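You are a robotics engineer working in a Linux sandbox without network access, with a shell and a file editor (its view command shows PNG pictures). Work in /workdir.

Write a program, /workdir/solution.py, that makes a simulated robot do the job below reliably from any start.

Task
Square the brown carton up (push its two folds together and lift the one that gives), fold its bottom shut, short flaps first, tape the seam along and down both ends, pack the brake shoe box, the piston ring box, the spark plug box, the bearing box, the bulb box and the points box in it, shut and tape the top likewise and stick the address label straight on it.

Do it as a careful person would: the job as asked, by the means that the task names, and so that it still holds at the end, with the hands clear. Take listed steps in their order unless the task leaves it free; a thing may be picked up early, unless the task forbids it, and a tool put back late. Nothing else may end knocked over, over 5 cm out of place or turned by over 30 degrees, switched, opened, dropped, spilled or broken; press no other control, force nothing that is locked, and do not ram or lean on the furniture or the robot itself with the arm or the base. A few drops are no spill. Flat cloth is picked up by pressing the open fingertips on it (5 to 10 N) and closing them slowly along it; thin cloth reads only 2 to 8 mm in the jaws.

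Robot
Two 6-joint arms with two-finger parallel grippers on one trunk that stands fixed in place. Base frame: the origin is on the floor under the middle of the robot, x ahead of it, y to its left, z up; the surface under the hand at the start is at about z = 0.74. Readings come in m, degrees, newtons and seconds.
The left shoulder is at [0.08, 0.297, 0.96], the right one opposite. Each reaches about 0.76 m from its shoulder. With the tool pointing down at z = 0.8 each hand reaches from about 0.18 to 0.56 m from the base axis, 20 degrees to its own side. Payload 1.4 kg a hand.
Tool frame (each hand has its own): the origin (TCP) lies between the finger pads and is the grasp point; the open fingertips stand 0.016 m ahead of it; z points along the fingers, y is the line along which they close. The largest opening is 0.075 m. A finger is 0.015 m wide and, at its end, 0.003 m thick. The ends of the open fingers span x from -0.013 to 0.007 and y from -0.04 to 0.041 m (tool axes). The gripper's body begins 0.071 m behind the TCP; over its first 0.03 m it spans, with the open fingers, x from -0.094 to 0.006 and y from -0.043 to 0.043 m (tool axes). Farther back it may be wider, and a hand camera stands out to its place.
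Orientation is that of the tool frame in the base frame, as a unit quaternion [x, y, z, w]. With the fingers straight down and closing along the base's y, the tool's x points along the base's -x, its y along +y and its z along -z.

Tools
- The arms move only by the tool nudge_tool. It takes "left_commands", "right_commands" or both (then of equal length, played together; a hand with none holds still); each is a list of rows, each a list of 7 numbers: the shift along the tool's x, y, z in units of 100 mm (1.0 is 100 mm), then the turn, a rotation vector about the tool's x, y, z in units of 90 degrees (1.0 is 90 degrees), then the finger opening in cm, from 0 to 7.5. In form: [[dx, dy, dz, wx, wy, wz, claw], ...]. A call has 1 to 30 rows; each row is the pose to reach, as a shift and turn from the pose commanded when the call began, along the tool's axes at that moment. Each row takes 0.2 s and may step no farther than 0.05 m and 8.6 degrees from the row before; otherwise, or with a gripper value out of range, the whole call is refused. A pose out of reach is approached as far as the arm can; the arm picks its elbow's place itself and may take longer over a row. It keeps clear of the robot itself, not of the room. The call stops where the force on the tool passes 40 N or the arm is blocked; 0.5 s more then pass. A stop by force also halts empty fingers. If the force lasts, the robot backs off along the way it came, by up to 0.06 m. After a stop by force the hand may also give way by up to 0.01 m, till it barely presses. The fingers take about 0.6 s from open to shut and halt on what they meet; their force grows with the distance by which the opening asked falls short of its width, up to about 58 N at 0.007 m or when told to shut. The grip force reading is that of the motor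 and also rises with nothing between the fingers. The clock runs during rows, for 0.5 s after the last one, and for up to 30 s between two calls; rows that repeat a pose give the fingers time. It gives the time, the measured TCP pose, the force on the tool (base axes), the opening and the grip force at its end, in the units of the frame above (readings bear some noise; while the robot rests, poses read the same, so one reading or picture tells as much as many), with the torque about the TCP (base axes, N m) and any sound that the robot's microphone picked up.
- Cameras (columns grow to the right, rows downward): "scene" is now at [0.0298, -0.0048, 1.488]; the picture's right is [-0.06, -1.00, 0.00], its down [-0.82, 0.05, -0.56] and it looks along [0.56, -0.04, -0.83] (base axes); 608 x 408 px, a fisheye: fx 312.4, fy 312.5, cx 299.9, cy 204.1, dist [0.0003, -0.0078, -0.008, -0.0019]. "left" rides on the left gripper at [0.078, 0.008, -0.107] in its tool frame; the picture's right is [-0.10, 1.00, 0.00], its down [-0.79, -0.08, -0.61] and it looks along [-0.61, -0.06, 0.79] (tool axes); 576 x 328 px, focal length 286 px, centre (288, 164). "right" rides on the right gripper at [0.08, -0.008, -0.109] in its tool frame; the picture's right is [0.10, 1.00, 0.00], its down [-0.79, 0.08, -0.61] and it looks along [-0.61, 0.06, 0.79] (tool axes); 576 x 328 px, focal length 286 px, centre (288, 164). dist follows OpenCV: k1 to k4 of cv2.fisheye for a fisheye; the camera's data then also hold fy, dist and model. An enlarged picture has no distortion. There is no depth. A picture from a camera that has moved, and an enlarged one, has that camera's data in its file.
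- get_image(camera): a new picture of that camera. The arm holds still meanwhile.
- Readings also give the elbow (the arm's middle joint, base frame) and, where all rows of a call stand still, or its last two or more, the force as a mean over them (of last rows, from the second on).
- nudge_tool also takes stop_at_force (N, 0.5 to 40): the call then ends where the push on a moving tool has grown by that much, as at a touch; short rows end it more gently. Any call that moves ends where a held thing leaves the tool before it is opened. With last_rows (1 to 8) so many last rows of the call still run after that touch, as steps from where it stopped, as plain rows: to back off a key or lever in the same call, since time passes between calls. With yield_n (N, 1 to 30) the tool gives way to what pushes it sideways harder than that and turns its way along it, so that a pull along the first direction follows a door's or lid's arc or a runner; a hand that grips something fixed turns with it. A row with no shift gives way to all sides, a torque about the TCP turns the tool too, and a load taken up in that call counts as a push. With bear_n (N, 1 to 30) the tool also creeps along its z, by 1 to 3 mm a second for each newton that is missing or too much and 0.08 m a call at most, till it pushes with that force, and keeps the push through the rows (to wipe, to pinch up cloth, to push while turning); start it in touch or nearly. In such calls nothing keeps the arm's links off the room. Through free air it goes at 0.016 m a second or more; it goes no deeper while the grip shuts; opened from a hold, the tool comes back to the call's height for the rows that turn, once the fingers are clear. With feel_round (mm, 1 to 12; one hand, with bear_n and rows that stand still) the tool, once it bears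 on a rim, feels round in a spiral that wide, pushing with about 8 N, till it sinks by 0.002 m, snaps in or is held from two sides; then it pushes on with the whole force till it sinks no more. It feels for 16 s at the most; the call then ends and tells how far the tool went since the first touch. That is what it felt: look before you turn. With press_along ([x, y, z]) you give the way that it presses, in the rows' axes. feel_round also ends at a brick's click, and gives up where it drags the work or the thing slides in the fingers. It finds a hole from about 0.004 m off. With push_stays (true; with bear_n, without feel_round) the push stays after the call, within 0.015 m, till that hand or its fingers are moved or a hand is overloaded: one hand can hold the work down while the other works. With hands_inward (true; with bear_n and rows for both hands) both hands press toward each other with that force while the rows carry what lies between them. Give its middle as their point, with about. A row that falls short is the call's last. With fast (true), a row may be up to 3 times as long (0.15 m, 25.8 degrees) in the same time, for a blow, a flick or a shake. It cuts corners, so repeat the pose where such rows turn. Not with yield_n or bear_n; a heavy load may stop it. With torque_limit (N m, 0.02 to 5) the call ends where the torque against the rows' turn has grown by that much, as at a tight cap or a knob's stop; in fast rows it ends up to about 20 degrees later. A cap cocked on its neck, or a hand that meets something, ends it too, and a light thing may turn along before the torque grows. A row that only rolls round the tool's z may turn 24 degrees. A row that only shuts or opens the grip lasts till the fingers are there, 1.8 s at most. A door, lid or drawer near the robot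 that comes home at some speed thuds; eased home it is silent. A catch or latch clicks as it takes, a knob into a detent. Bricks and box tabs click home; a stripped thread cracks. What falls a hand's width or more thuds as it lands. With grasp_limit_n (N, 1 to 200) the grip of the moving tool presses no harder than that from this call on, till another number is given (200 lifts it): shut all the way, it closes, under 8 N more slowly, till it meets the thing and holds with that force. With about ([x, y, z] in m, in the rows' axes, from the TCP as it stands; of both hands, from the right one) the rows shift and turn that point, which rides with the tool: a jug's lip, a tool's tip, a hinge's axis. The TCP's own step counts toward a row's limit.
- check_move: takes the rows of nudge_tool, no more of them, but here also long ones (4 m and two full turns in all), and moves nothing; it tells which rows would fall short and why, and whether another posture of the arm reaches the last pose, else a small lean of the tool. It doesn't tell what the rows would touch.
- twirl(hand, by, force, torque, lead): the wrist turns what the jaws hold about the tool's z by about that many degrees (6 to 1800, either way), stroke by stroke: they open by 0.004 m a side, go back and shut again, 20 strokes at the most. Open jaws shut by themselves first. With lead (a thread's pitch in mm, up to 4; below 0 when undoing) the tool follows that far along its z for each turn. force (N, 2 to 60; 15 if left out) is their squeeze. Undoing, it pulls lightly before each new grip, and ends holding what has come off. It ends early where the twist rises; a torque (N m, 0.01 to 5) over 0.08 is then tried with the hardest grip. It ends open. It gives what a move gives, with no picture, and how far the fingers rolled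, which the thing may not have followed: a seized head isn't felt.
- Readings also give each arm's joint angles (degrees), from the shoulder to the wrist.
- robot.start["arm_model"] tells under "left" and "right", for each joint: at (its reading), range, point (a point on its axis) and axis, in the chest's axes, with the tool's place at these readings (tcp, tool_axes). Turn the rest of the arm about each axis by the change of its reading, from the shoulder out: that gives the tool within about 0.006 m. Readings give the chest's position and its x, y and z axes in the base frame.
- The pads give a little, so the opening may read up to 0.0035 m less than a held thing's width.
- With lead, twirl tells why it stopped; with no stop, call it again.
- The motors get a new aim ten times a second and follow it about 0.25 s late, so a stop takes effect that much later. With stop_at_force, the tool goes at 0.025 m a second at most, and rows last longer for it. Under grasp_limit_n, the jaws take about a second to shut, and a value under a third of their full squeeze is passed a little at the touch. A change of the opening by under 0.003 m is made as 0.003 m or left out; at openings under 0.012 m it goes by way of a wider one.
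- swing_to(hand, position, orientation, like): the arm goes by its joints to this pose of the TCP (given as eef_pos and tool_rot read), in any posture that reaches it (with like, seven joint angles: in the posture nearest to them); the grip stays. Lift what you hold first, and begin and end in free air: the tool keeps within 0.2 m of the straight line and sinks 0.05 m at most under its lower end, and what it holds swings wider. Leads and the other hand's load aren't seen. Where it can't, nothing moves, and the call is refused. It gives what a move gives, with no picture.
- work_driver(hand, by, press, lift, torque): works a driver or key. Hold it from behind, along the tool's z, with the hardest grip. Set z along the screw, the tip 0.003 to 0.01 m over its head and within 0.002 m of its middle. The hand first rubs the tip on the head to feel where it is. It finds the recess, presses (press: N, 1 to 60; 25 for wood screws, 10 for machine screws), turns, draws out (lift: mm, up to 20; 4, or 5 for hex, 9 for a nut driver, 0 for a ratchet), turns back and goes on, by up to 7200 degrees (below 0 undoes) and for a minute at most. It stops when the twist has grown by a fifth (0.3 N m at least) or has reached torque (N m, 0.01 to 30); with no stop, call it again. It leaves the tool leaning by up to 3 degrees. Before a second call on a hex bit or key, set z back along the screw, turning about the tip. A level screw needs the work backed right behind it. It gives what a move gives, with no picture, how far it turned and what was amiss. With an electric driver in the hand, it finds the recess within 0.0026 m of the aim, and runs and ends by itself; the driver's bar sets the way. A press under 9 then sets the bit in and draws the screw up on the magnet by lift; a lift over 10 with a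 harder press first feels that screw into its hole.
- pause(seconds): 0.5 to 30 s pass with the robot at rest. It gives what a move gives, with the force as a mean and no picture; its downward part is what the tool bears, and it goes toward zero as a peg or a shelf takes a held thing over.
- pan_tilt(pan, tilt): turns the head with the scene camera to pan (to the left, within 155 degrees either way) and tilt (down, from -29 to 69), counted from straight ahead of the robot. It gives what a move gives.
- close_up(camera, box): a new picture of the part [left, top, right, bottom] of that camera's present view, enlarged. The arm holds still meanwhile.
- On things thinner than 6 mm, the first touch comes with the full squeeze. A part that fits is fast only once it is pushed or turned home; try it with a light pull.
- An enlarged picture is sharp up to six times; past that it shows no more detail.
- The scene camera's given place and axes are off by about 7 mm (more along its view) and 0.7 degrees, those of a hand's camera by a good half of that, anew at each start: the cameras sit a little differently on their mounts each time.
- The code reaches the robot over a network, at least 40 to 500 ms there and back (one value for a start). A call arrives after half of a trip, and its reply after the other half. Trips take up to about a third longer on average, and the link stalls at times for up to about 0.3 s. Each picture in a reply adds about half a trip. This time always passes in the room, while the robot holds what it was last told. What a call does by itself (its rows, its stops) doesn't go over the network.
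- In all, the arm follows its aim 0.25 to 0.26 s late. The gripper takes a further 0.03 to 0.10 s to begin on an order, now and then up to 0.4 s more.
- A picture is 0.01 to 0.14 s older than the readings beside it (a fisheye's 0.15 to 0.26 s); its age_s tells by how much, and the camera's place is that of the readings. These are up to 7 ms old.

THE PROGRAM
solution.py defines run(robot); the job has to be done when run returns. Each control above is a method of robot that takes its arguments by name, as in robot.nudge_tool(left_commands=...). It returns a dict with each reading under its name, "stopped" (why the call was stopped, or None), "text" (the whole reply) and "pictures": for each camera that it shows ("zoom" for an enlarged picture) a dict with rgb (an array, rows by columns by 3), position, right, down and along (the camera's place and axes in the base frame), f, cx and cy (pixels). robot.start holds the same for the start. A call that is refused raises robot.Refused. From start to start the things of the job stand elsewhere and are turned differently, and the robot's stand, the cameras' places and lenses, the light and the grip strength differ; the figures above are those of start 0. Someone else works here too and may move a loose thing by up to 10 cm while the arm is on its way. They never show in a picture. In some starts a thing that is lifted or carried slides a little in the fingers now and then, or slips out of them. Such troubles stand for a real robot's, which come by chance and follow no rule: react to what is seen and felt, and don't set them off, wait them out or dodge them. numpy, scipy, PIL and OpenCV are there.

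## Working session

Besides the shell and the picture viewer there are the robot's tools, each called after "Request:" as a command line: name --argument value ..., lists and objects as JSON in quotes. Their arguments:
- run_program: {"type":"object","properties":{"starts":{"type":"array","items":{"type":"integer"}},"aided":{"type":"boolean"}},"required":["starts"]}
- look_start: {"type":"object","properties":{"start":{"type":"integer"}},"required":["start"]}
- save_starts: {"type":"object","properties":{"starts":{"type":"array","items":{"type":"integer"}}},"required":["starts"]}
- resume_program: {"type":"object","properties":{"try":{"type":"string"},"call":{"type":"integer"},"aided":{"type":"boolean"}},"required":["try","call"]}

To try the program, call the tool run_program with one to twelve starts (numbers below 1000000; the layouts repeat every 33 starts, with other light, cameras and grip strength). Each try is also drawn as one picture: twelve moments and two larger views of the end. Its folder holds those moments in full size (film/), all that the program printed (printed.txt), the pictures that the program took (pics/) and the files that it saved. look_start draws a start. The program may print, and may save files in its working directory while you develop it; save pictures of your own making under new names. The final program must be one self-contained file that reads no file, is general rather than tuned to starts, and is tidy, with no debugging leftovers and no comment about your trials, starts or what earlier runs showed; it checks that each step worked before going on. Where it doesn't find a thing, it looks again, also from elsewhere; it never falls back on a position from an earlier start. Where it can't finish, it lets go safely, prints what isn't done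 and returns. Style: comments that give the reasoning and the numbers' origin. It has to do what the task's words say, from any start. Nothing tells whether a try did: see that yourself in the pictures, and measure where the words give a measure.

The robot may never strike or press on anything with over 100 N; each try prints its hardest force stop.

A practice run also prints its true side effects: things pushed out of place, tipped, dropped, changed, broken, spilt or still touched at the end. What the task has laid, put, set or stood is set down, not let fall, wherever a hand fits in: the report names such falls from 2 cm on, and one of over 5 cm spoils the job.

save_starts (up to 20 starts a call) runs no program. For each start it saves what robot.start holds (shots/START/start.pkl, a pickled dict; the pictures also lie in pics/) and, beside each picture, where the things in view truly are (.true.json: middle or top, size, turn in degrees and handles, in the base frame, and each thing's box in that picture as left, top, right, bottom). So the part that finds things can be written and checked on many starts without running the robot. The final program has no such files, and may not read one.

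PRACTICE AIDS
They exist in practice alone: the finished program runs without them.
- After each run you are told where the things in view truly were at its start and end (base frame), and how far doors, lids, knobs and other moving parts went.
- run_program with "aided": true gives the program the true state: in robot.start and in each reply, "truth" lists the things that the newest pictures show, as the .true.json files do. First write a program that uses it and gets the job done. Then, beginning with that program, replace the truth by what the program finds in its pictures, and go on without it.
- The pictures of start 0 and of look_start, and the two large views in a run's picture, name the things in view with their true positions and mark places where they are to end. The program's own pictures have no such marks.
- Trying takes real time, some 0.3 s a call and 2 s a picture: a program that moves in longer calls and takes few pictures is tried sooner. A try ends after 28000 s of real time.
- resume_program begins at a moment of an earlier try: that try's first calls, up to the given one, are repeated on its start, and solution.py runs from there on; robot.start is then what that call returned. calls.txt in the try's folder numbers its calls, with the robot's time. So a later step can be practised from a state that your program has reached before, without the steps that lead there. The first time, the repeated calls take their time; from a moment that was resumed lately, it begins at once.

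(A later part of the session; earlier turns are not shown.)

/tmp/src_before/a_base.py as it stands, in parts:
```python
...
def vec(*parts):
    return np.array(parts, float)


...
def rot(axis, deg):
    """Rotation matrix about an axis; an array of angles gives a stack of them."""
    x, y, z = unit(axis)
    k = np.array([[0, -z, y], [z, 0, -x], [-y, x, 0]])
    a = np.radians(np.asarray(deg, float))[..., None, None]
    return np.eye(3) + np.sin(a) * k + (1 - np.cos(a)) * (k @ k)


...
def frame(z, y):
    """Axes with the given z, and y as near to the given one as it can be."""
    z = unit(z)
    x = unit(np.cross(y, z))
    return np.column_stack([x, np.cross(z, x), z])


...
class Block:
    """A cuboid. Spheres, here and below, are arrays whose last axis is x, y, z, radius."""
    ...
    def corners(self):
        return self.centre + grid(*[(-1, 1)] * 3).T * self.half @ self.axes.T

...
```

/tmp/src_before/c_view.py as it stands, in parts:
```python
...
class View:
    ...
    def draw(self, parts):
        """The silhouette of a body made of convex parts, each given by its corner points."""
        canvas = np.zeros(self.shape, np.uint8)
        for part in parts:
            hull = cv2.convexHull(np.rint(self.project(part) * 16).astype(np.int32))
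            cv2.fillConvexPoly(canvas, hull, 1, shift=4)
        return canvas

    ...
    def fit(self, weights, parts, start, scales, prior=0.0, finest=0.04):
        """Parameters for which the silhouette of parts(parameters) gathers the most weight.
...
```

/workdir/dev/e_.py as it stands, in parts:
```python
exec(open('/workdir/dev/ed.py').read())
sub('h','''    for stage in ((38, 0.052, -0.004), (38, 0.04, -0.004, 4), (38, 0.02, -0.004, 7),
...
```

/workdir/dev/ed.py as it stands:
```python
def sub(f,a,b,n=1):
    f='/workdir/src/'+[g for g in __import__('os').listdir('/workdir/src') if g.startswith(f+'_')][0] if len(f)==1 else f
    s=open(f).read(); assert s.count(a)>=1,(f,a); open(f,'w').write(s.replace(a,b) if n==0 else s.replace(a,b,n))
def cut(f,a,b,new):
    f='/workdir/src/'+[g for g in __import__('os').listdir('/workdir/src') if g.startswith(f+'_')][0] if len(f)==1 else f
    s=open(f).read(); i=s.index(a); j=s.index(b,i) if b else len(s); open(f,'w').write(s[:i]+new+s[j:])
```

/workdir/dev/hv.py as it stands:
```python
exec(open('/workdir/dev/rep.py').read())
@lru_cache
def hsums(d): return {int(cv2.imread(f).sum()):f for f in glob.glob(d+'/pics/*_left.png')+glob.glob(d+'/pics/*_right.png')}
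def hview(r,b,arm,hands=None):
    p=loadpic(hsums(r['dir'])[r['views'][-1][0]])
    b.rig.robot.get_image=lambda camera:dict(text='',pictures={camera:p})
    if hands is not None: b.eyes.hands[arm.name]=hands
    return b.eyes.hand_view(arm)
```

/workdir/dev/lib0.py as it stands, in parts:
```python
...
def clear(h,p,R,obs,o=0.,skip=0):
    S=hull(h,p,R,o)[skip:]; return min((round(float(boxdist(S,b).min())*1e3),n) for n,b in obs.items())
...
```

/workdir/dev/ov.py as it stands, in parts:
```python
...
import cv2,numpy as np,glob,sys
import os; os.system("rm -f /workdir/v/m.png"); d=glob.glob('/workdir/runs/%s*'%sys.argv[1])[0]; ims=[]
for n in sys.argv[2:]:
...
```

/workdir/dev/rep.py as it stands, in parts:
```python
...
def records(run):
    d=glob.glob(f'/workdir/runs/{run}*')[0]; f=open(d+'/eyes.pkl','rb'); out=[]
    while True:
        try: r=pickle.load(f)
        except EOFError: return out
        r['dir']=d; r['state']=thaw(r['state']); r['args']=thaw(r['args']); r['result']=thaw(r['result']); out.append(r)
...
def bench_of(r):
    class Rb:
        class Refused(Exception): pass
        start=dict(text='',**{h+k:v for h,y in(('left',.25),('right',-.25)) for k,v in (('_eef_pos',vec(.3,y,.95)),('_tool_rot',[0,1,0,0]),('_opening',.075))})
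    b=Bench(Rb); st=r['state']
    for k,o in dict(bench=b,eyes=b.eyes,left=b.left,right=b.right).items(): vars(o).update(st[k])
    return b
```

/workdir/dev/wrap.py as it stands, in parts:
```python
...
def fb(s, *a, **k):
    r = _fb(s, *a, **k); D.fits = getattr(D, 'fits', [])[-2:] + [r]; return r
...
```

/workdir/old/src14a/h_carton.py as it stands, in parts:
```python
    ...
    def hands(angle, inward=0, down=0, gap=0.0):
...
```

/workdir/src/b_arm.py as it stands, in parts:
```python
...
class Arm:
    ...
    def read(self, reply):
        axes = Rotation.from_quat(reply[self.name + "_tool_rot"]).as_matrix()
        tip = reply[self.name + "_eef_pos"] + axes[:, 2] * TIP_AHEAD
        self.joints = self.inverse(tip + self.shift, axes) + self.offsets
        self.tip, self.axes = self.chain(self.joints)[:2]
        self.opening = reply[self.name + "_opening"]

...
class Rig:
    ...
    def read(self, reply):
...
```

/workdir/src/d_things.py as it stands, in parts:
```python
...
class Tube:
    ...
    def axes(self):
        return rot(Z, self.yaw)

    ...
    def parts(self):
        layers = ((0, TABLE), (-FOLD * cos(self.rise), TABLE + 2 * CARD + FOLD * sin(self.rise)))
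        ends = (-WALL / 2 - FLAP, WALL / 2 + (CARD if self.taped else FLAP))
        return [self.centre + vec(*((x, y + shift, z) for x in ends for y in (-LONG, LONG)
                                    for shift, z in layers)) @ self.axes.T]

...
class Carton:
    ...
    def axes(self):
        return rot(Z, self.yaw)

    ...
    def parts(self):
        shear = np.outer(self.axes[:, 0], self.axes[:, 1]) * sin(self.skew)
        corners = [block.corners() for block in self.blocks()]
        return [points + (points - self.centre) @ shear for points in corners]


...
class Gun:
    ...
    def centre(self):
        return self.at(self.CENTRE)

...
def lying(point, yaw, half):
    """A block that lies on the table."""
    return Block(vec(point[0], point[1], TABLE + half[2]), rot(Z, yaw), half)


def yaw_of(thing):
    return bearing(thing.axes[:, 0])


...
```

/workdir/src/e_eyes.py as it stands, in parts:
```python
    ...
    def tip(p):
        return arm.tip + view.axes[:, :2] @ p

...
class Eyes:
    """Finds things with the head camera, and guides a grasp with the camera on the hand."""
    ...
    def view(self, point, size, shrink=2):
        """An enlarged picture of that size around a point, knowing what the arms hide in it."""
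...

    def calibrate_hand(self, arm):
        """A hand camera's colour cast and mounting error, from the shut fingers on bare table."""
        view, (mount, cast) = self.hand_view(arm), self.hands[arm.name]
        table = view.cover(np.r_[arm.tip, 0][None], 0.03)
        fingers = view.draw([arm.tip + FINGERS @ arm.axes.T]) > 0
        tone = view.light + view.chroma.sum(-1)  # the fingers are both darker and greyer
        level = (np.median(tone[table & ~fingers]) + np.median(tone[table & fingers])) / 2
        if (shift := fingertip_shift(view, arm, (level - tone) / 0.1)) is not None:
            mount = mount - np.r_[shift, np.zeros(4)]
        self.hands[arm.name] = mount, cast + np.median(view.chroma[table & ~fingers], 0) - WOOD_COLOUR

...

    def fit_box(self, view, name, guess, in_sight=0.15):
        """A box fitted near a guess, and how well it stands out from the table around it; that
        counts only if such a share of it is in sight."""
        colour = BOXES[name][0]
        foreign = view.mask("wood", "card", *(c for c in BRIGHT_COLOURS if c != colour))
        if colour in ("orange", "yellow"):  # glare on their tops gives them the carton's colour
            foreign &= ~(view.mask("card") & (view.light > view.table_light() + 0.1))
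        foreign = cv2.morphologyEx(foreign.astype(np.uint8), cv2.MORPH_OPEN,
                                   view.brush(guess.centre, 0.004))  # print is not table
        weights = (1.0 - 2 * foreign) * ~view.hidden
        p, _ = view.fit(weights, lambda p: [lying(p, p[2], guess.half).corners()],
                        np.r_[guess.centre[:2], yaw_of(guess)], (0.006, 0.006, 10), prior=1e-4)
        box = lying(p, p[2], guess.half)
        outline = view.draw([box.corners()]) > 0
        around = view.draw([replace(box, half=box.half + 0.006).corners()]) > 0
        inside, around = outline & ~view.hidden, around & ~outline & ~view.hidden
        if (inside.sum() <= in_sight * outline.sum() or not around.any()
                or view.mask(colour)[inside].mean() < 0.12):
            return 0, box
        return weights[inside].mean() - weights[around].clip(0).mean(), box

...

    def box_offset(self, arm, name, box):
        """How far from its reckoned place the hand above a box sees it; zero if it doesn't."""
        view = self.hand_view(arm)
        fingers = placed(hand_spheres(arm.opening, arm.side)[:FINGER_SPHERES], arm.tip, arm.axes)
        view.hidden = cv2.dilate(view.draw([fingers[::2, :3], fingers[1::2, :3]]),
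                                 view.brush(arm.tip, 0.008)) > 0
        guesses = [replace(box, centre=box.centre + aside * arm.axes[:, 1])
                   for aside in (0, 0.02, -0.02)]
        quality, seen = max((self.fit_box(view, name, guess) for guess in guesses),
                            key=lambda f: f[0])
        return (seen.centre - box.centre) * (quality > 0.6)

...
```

```bash
cd /workdir/dev; cat > s2.py <<'EOF'
exec(open('/workdir/dev/ed.py').read())
sub('e','''    def fit_box(self, view, name, guess, in_sight=0.15):
        """A box fitted near a guess, and how well it stands out from the table around it; that
        counts only if such a share of it is in sight."""''','''    def fit_box(self, view, name, guess, in_sight=0.15, ways=(X, Y)):
        """A box fitted by turning a guess and shifting it these ways, and how well it stands out
        from the table around it; that counts only if such a share of it is in sight."""
        def posed(p):
            return Block(guess.centre + p[1:] @ ways, guess.axes @ rot(Z, p[0]), guess.half)
''')
sub('e','''        p, _ = view.fit(weights, lambda p: [lying(p, p[2], guess.half).corners()],
                        np.r_[guess.centre[:2], yaw_of(guess)], (0.006, 0.006, 10), prior=1e-4)
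        box = lying(p, p[2], guess.half)
''','''        scales = vec(*[0.006] * len(ways), 10)
        box = posed(view.fit(weights, lambda p: posed(p).parts(), 0 * scales, scales, 1e-4)[0])
''')
sub('e','Block(guess.centre + p[1:] @ ways, guess.axes @ rot(Z, p[0]), guess.half)','Block(guess.centre + p[:-1] @ ways, guess.axes @ rot(Z, p[-1]), guess.half)')
sub('e','''        guesses = [replace(box, centre=box.centre + aside * arm.axes[:, 1])
                   for aside in (0, 0.02, -0.02)]
        quality, seen = max((self.fit_box(view, name, guess) for guess in guesses),
''','''        ways = frame(box.centre - view.position, arm.axes[:, 1]).T
        guesses = [replace(box, centre=box.centre + aside * ways[1]) for aside in (0, 0.02, -0.02)]
        quality, seen = max((self.fit_box(view, name, guess, ways=ways) for guess in guesses),
''')
EOF
python s2.py; cat > hv2.py <<'EOF'
exec(open('hv.py').read())
tiles=[]; fb=Eyes.fit_box; F=[]
def fb2(s,v,*a,**k): r=fb(s,v,*a,**k); F.append((*r,v)); return r
Eyes.fit_box=fb2
for run in sys.argv[1:]:
  rs=records(run); H={}
  for r in [r for r in rs if r['name']=='calibrate_hand']:
    b=bench_of(r); arm=getattr(b,r['args'][0][1]); v=hview(r,b,arm,H.get(arm.name,(np.zeros(6),np.zeros(2)))); b.eyes.calibrate_hand(arm); H[arm.name]=b.eyes.hands[arm.name]
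  for r in [r for r in rs if r['name']=='box_offset']:
    b=bench_of(r); arm=getattr(b,r['args'][0][1]); name,box=r['args'][1:]
    if arm.tip[2]<0.778: continue
    v=hview(r,b,arm,H[arm.name]); F.clear(); o=b.eyes.box_offset(arm,name,box); q,s,v=max(F,key=lambda f:f[0])
    im=cv2.resize(v.picture['rgb'][...,::-1],None,fx=.5,fy=.5,interpolation=cv2.INTER_AREA); cv2.drawContours(im,cv2.findContours(v.draw(s.parts()),0,1)[0],-1,(0,255,0))
    im=im[:110,70:210].copy(); cv2.putText(im,'%d %d %d q%d'%(*((s.centre-box.centre)*1e3).round(),q*100),(2,104),0,.42,(255,255,255) if o.any() else (0,0,255)); tiles.append(im)
tiles+=[tiles[0]*0]*(-len(tiles)%9)
cv2.imwrite('/workdir/v/m.png',np.vstack([np.hstack(tiles[k:k+9]) for k in range(0,len(tiles),9)]))
EOF
timeout 500 python hv2.py 134_start{87,54,90,95} 2>&1 | tail -5
```

```text
(no output)
```

View /workdir/v/m.png

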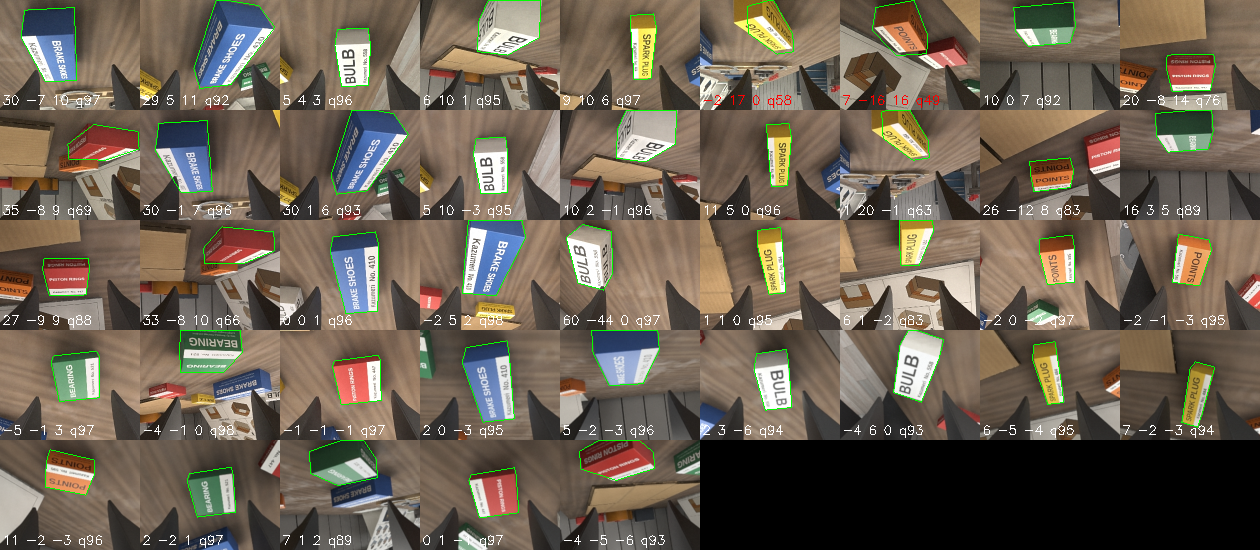

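```bash
cd /workdir && wc -l src/*.py && awk 'length>100 {print FILENAME": "FNR}' src/*.py; cat src/a_base.py
```

```text
   133 src/a_base.py
   400 src/b_arm.py
   138 src/c_view.py
   180 src/d_things.py
   388 src/e_eyes.py
   332 src/f_bench.py
   333 src/g_boxes.py
   526 src/h_carton.py
   273 src/i_tape.py
   126 src/j_label.py
    32 src/k_run.py
  2861 total
src/e_eyes.py: 169
"""Set up a flat carton, tape its bottom, pack six boxes, tape its top and label it.

The head camera finds every thing by fitting a model of it to an enlarged picture. Every step is
looked at afterwards and done again if it did not take. The arms are soft, so a force is applied
by aiming past the contact by what the joints give under that force.
Units: metres, degrees, newtons. Positions are in the base frame unless a comment says otherwise.
"""
from contextlib import suppress
from dataclasses import dataclass, field, replace
from functools import lru_cache
from itertools import product

import cv2
import numpy as np
from scipy.ndimage import binary_closing, binary_fill_holes
from scipy.optimize import least_squares
from scipy.spatial.distance import cdist
from scipy.spatial.transform import Rotation

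# --------------------------------------------------------------------------------------- geometry

X, Y, Z = np.eye(3)
FLAT = np.array([1.0, 1.0, 0.0])  # multiplying by this drops the height
DOWN = np.diag([-1.0, 1.0, -1.0])  # tool pointing down, jaws closing along y, camera at the back
TABLE = 0.74


class Trouble(Exception):
    """A step went wrong in a way that calls for a new look and another attempt."""


def vec(*parts):
    return np.array(parts, float)


def norm(v):
    return np.linalg.norm(v, axis=-1)


def unit(v):
    return v / np.linalg.norm(v, axis=-1, keepdims=True)


def lerp(a, b, t):
    return np.asarray(a, float) * (1 - t) + np.asarray(b, float) * t


def cos(deg):
    return np.cos(np.radians(deg))


def sin(deg):
    return np.sin(np.radians(deg))


def heading(deg):
    return vec(cos(deg), sin(deg), 0)


def bearing(v):
    return np.degrees(np.arctan2(v[..., 1], v[..., 0]))


def wrap(deg, period=360):
    return (deg + period / 2) % period - period / 2


def rot(axis, deg):
    """Rotation matrix about an axis; an array of angles gives a stack of them."""
    x, y, z = unit(axis)
    k = np.array([[0, -z, y], [z, 0, -x], [-y, x, 0]])
    a = np.radians(np.asarray(deg, float))[..., None, None]
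    return np.eye(3) + np.sin(a) * k + (1 - np.cos(a)) * (k @ k)


def turn_between(a, b):
    """Rotation vector in degrees, in the axes of a, that turns a into b."""
    return Rotation.from_matrix(a.T @ b).as_rotvec(degrees=True)


def turned(rotvec):
    return Rotation.from_rotvec(rotvec, degrees=True).as_matrix()


def frame(z, y):
    """Axes with the given z, and y as near to the given one as it can be."""
    z = unit(z)
    x = unit(np.cross(y, z))
    return np.column_stack([x, np.cross(z, x), z])


def tilted(towards, tilt, roll):
    """Tool axes: tilted from straight down towards a bearing, then rolled about the fingers."""
    return rot(Z, towards) @ rot(Y, -tilt) @ DOWN @ rot(Z, roll)


@dataclass
class Block:
    """A cuboid. Spheres, here and below, are arrays whose last axis is x, y, z, radius."""

    centre: np.ndarray
    axes: np.ndarray
    half: np.ndarray

    def gap(self, spheres):
        d = np.abs((spheres[..., :3] - self.centre) @ self.axes) - self.half
        return norm(np.maximum(d, 0)) + np.minimum(d.max(-1), 0) - spheres[..., 3]

    def corners(self):
        return self.centre + grid(*[(-1, 1)] * 3).T * self.half @ self.axes.T

    def blocks(self):
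        return [self]

    def parts(self):
        return [self.corners()]

    def points(self, counts=(5, 3, 2)):
        """A lattice of points that fills it, as spheres without a radius."""
        lattice = grid(*(np.linspace(-1, 1, n) for n in counts)).T
        return np.c_[self.centre + lattice * self.half @ self.axes.T, np.zeros(len(lattice))]


def placed(spheres, origin, axes):
    """Spheres given in a frame, in the frame around it."""
    return np.c_[origin + spheres[:, :3] @ axes.T, spheres[:, 3]]


def grid(*values):
    """All combinations of the given values: one array for each argument."""
    return np.array(list(product(*values)), float).T
```

```bash
cd /workdir && cat src/f_bench.py
```

```text
# ------------------------------------------------------------------------------------------ bench

# High and to the sides, where the arms hide nothing on the table.
REST = {"left": vec(-15, 0, 80, 45, 90, 0), "right": vec(0, 0, 80, 45, 90, 0)}
# Whatever lies about on the table unnoticed stays below this layer.
CLUTTER = Block(vec(0.6, 0, TABLE), np.eye(3), vec(0.42, 1, 0.035))


class Bench:
    """The robot at the table, and what it knows of the things on it."""

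    def __init__(self, robot):
        self.rig = Rig(robot)
        self.left, self.right = self.arms = self.rig.arms
        self.eyes = Eyes(self.rig)
        self.fixtures = [wall_at(-0.385)]  # until the wall is seen: just beyond the right shoulder
        self.items = {}  # the gun and the boxes by name, while they lie on the table
        self.carton = self.label = self.feeder = None
        self.spot = self.gun_home = None

    def loose(self, *without):
        return [thing for thing in (self.carton, self.feeder, *self.items.values())
                if thing and not any(thing is other for other in without)]

    def things(self, *without):
        return self.fixtures + [block for thing in self.loose(*without) for block in thing.blocks()]

    def boxes(self):
        return [name for name in BOXES if name in self.items]

    def go(self, goals):
        self.rig.travel(goals, self.things() + [CLUTTER])

    def rest(self, *arms):
        self.go({arm: Goal(*arm.chain(REST[arm.name])[:2]) for arm in arms or self.arms})

    def ease(self, arm, tips, axes, things, opening):
        """How easy poses are to take: 1 with 8 degrees left in each joint and 6 mm of room."""
        q = arm.inverse(tips, axes)
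        ease = slack(q) / 8
        if (ok := ease > 0).any():
            ease[ok] = np.minimum(ease[ok], self.rig.clearance(arm, q[ok], things, opening) / 0.006)
        return ease

    def ease_from_above(self, arm, tips, axes, things, opening):
        return np.minimum(*(self.ease(arm, tips + up * Z, axes, things, opening)
                            for up in (0, 0.06)))

    def glance_at_carton(self, *guesses):
        others = [part for thing in self.items.values() for part in thing.parts()]
        return self.eyes.carton(guesses or [self.carton], others)

    def see_carton(self, *guesses):
        self.carton = self.eyes.seek("the carton", self.glance_at_carton, *guesses)
        return self.carton

    def glance(self, name):
        """The gun or a box near where it was, or None."""
        thing = self.items.get(name)
        if name == GUN:
            return self.eyes.gun(thing.origin)
        return thing and self.eyes.box(name, thing, self.loose(thing))

    def see(self, name):
        def find():
            others = self.loose(self.items.get(name))
            return self.glance(name) or name != GUN and self.eyes.boxes([name], others).get(name)

        self.items[name] = self.eyes.seek("the " + name, find)
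        return self.items[name]

    def approach(self, goals):
        """Bring the hands next to the carton, and make sure that it is still there."""
        before = self.carton
        self.go(goals)
        self.rig.settle(*goals)
        seen = self.glance_at_carton()
        if not seen or shifted(before, seen):  # or else the hands hide it
            self.rest(*goals)
            if shifted(before, self.see_carton()):
                raise Trouble("the carton has moved")
            self.carton = before
            self.go(goals)
            self.rig.settle(*goals)

    def descend(self, arm, name, goal):
        """Bring a hand down to the gun or a box, having made sure that it is still there. Far from
        the calibrated postures the hand may be 3 cm off, so for a box it goes by its own camera;
        gives how far that has moved the goal."""
        rig, before = self.rig, self.items[name]
        period = 360 if name == GUN else 90
        self.go({arm: goal.moved(0.07 * Z)})
        seen = self.glance(name)
        if not seen or shifted(before, seen, 0.009, 10, period):  # or else the hand hides it
            self.rest(arm)
            if shifted(before, self.see(name), 0.004, 5, period):
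                raise Trouble(f"the {name} has moved")
            self.go({arm: goal.moved(0.07 * Z)})
        rig.move({arm: goal.moved(0.045 * Z)}, step=0.015)
        offset = np.zeros(3) if name == GUN else self.eyes.box_offset(arm, name, before)
        if norm(offset) > 0.04:
            raise Trouble(f"the {name} has moved")
        # If the hand does not get down, a finger stands on the thing; so it tries to either side.
        for aside in (0, 0.007, -0.007, 0.013, -0.013):
            there = goal.moved(offset + aside * goal.axes[:, 1])
            rig.move({arm: there.moved(0.04 * Z)}, step=0.015)
            rig.settle(arm)
            for _ in range(3):
                rig.move({arm: there}, step=0.008, hold=1)
                if arm.correct() < 0.002:
                    break
            if arm.tip[2] < there.tip[2] + 0.006:
                return offset
            arm.trim = np.zeros(3)
            rig.move({arm: there.moved(0.04 * Z)}, step=0.015)
        raise Trouble(f"the hand does not get down to the {name}")

    def lift(self, arm, load, force):
        """Shut the jaws on a thing and lift it."""
        jaws = arm.aim.jaws
        self.rig.grip([arm], force)
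        arm.load = load
        if not arm.holds():
            self.let_go(arm, jaws)
            raise Trouble(f"the {load.name} is not in the hand")
        del self.items[load.name]
        self.rig.move({arm: arm.aim.moved(0.075 * Z)}, step=0.012)
        self.check_hold(arm)

    def lost(self, arm):
        """Whether the gun or box has left the hand. The search for it starts where it lay."""
        if arm.load and arm.load.source and not arm.holds():
            self.items[arm.load.name], arm.load = arm.load.source, None
            return True
        return False

    def check_hold(self, arm):
        name = arm.load.name
        if self.lost(arm):
            raise Trouble(f"the {name} has slipped out of the hand")

    def let_go(self, arm, opening):
        if norm(arm.tip - arm.aim.tip) > 0.015:  # an arm that is held up would spring ahead
            arm.trim = np.zeros(3)
            self.rig.move({arm: Goal(arm.tip, arm.axes)}, hold=2)
        self.rig.release([arm], opening)
        arm.load = None

    def put_down(self, arm, place):
        rig, load, goal = self.rig, arm.load, arm.holding(place)
        self.go({arm: goal.moved(0.07 * Z)})
        self.check_hold(arm)
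        rig.move({arm: goal.moved(0.025 * Z)}, step=0.015)
        rig.settle(arm)
        rig.move({arm: goal.moved(0.002 * Z)}, step=0.006, hold=1)
        arm.load = replace(load, weight=0)  # the hand sinks until the table bears the thing
        rig.move({arm: goal.moved(-0.002 * Z)}, hold=1)
        self.let_go(arm, min(WIDE, load.width + 0.026))
        self.items[load.name] = place
        rig.move({arm: arm.aim.moved(0.08 * Z)})

    def back_off(self):
        """Stop pushing, draw the hands away, put back what they hold, and go to rest."""
        rig = self.rig
        for arm in self.arms:
            arm.trim = np.zeros(3)
        with suppress(Trouble):
            rig.move({arm: Goal(arm.tip, arm.axes) for arm in self.arms}, hold=2)
        for arm in self.arms:
            self.lost(arm)
            if not arm.load and arm.opening > arm.aim.jaws + 0.002:  # it has hold of the carton
                self.let_go(arm, arm.opening + 0.025)
        for arm, _ in product(self.arms, range(6)):
            if rig.clearance(arm, arm.joints, self.things()) < 0.015:
                with suppress(Trouble):
                    rig.move({arm: arm.aim.moved(0.02 * (Z - arm.axes[:, 2]))}, step=0.01)
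        for arm in self.arms:
            if not arm.load:
                with suppress(Trouble):  # it may get through once the other one is out of its way
                    self.rest(arm)
        for arm in self.arms:
            if arm.load and arm.load.source:
                self.carton = self.glance_at_carton() or self.carton
                self.put_down(arm, arm.load.source)
        self.rest()
        if rig.adrift:
            for arm in self.arms:
                rig.anchor(arm)
        rig.adrift = False

    def attempt(self, action, *args, tries=5):
        """Do action(bench, *args); after trouble, back off and begin it anew."""
        troubled = False
        for left in reversed(range(tries)):
            try:
                if troubled:
                    self.back_off()
                return action(self, *args)
            except (Trouble, self.rig.robot.Refused) as trouble:
                if not left:
                    raise Trouble(trouble) from trouble
                print(f"{trouble}; trying again")
                troubled = True


def survey(bench):
    """Find everything. Where to look first follows from the table's near edge and its right end."""
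    eyes = bench.eyes
    eyes.seek("the carton", eyes.balance)
    eyes.seek("the instruction card", eyes.room)
    corner = vec(eyes.edge, eyes.wall, 0)
    bench.see_carton(bench.carton or Tube(corner + vec(0.15, 0.58, 0), 0, 0))
    bench.label = eyes.seek("the label", eyes.label, corner + vec(0.33, 0.1, 0), LABEL_HEIGHT, 0.5)
    bench.feeder = feeder_of(bench.label)
    bench.items = eyes.boxes(BOXES, [bench.carton])
    bench.items[GUN] = eyes.seek("the tape gun", eyes.gun, corner + vec(0.22, 0.22, Gun.HEIGHT))
    for name in BOXES.keys() - bench.items.keys():
        bench.see(name)
    bench.fixtures = [wall_at(eyes.wall), eyes.card, *eyes.clutter(bench.loose())]
    # Both arms work best at x = 0.41 straight ahead; the carton has to stay on the table as it
    # is turned there, and clear of the gun.
    bench.spot = vec(max(0.41, eyes.edge + 0.105), max(0.03, beside_gun(bench) + 0.16), 0)


def beside_gun(bench):
    return max(block.corners()[:, 1].max() for block in bench.items[GUN].blocks())


def touch_table(bench, arm, axes):
    """Set the shut fingertips on a free part of the table; False if there is none in reach."""
    tips = grid(np.arange(max(bench.eyes.edge + 0.03, 0.3), 0.66, 0.02),
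                np.arange(-0.42, 0.43, 0.02), [TABLE + 0.04]).T
    # Judged 4 cm higher, things and all, so that the table itself does not count. Until now the
    # hand's place is in doubt by 1.5 cm.
    things = [Block(thing.centre + 0.04 * Z, thing.axes, thing.half + 0.008)
              for thing in bench.things()]
    ease = np.minimum(bench.ease(arm, tips, axes, things, 0) / 4,
                      slack(arm.inverse(tips - 0.06 * Z, axes)) / 15)
    best = np.argmax(np.minimum(ease, 1) - 0.5 * norm(tips[:, :2] - (0.42, 0.1 * arm.side)))
    if ease[best] < 0.7:
        return False
    bench.go({arm: Goal(tips[best] + 0.02 * Z, axes, 0)})
    # The last 26 mm are left to a push, of 5 to 10 N. Aimed straight down instead, fingertips that
    # stick to the table would wedge with up to 40 N.
    low = Goal(tips[best] - 0.032 * Z, axes, 0)
    give = arm.command(low).tip[2] - arm.command(replace(low, push=-Z)).tip[2]
    bench.rig.move({arm: low.moved(0.012 * Z)}, step=0.012)
    bench.rig.move({arm: [replace(low, push=-force * Z) for force in
                          np.linspace(0, 0.026 / max(give, 0.0025), 6)]}, step=0.005, hold=2)
    return True


def hold_out(bench, arm, near):
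    """Hold the shut fingers nearly upright near a place, in plain sight against the bare table or
    the carton; False if that can't be done."""
    camera = bench.eyes.head["position"]
    x, y, tilt, roll = grid(*[np.arange(-0.09, 0.1, 0.03)] * 2, (0, 12, 24), range(-90, 91, 20))
    tips = near + np.c_[x, y, 0 * x]
    axes = tilted(-110 * arm.side, tilt, roll - 110 * arm.side)
    behind = np.c_[lerp(camera, tips, (camera[2] - TABLE) / (camera[2] - near[2])), 0 * x + 0.05]
    bare = np.min([thing.gap(behind) for thing in bench.things(bench.carton)], 0) > 0
    good = (bare & (behind[:, 0] > bench.eyes.edge + 0.05)
            & (bench.eyes.exposure(arm, arm.inverse(tips, axes)) > 0.04)
            & (bench.ease(arm, tips, axes, bench.things(), 0) > 2.5))
    if good.any():
        best = np.argmax(good - np.hypot(x, y) - 0.003 * tilt - 0.0002 * abs(roll))
        bench.go({arm: Goal(tips[best], axes[best], 0)})
    return good.any()


def calibrate(bench):
    """Bring the head camera and both arms into agreement with each other and with the table.

    Each hand shows its fingertips to the camera in several postures, and touches the table in
    some. Least squares then gives the camera's mounting error and each arm's joint offsets.
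    """
    rig, eyes = bench.rig, bench.eyes
    sights, touches = [], []

    def show(arm):
        if seen := eyes.fingertip(arm):
            sights.append((arm, arm.joints, *seen))

    for arm in bench.arms:
        side = arm.side
        for towards, tilt, roll in ((-20, 10, 0), (-90, 48, -60), (-10, 36, 0)):
            if touch_table(bench, arm, tilted(towards * side, tilt, roll * side)):
                touches.append((arm, arm.joints))
                show(arm)
                eyes.calibrate_hand(arm)
                rig.move({arm: arm.aim.moved(0.08 * Z)})
        for aside in (0.3, 0.06):
            if hold_out(bench, arm, vec(0.39, aside * side, 0.86)):
                show(arm)
        for along, height, tilt, roll in ((0.1, 0.84, 50, -130), (-0.04, 0.86, 55, -40),
                                          (0.06, 0.98, 55, -100)):
            # On the line from the camera to the carton, the fingers stand out against it.
            behind = bench.carton.at(-0.03, along * side - 0.075, TABLE)
            tip = lerp(behind, eyes.head["position"],
                       (height - TABLE) / (eyes.head["position"][2] - TABLE))
            bench.go({arm: Goal(tip, tilted(-80 * side, tilt, roll * side), 0)})
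            show(arm)
        bench.rest(arm)

    def misfit(x):
        """In standard deviations: 1 mm for a measurement, and for the unknowns what the robot's
        description leads one to expect. Only the first wrist joint is off by whole degrees."""
        eyes.mount = x[:6] * vec(0.005, 0.005, 0.007, 0.45, 0.45, 0.45)
        for arm, p in zip(bench.arms, x[6:].reshape(2, 8)):
            arm.calibrate(np.r_[p[:5] * vec(0.4, 0.4, 0.4, 3, 1), 0], p[5:] * 0.002)
        errors = []
        for arm, q, view, pixel in sights:
            view.remount(eyes.mount)
            tip = arm.chain(q)[0]
            errors += list((view.project(tip) - pixel) / view.scale(tip))
        for arm, q in touches:
            tip, axes, _, _ = arm.chain(q)
            errors.append(tip[2] + (FINGERS @ axes[2]).min() - TABLE)
        return np.r_[np.array(errors) / 0.001, x]

    if min(sum(sight[0] is arm for sight in sights) for arm in bench.arms) < 3:
        raise Trouble("the fingertips were not seen often enough")
    misfit(least_squares(misfit, np.zeros(22), loss="soft_l1", f_scale=2).x)


def get_ready(bench):
    bench.rest()
    survey(bench)
    calibrate(bench)
    survey(bench)
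```

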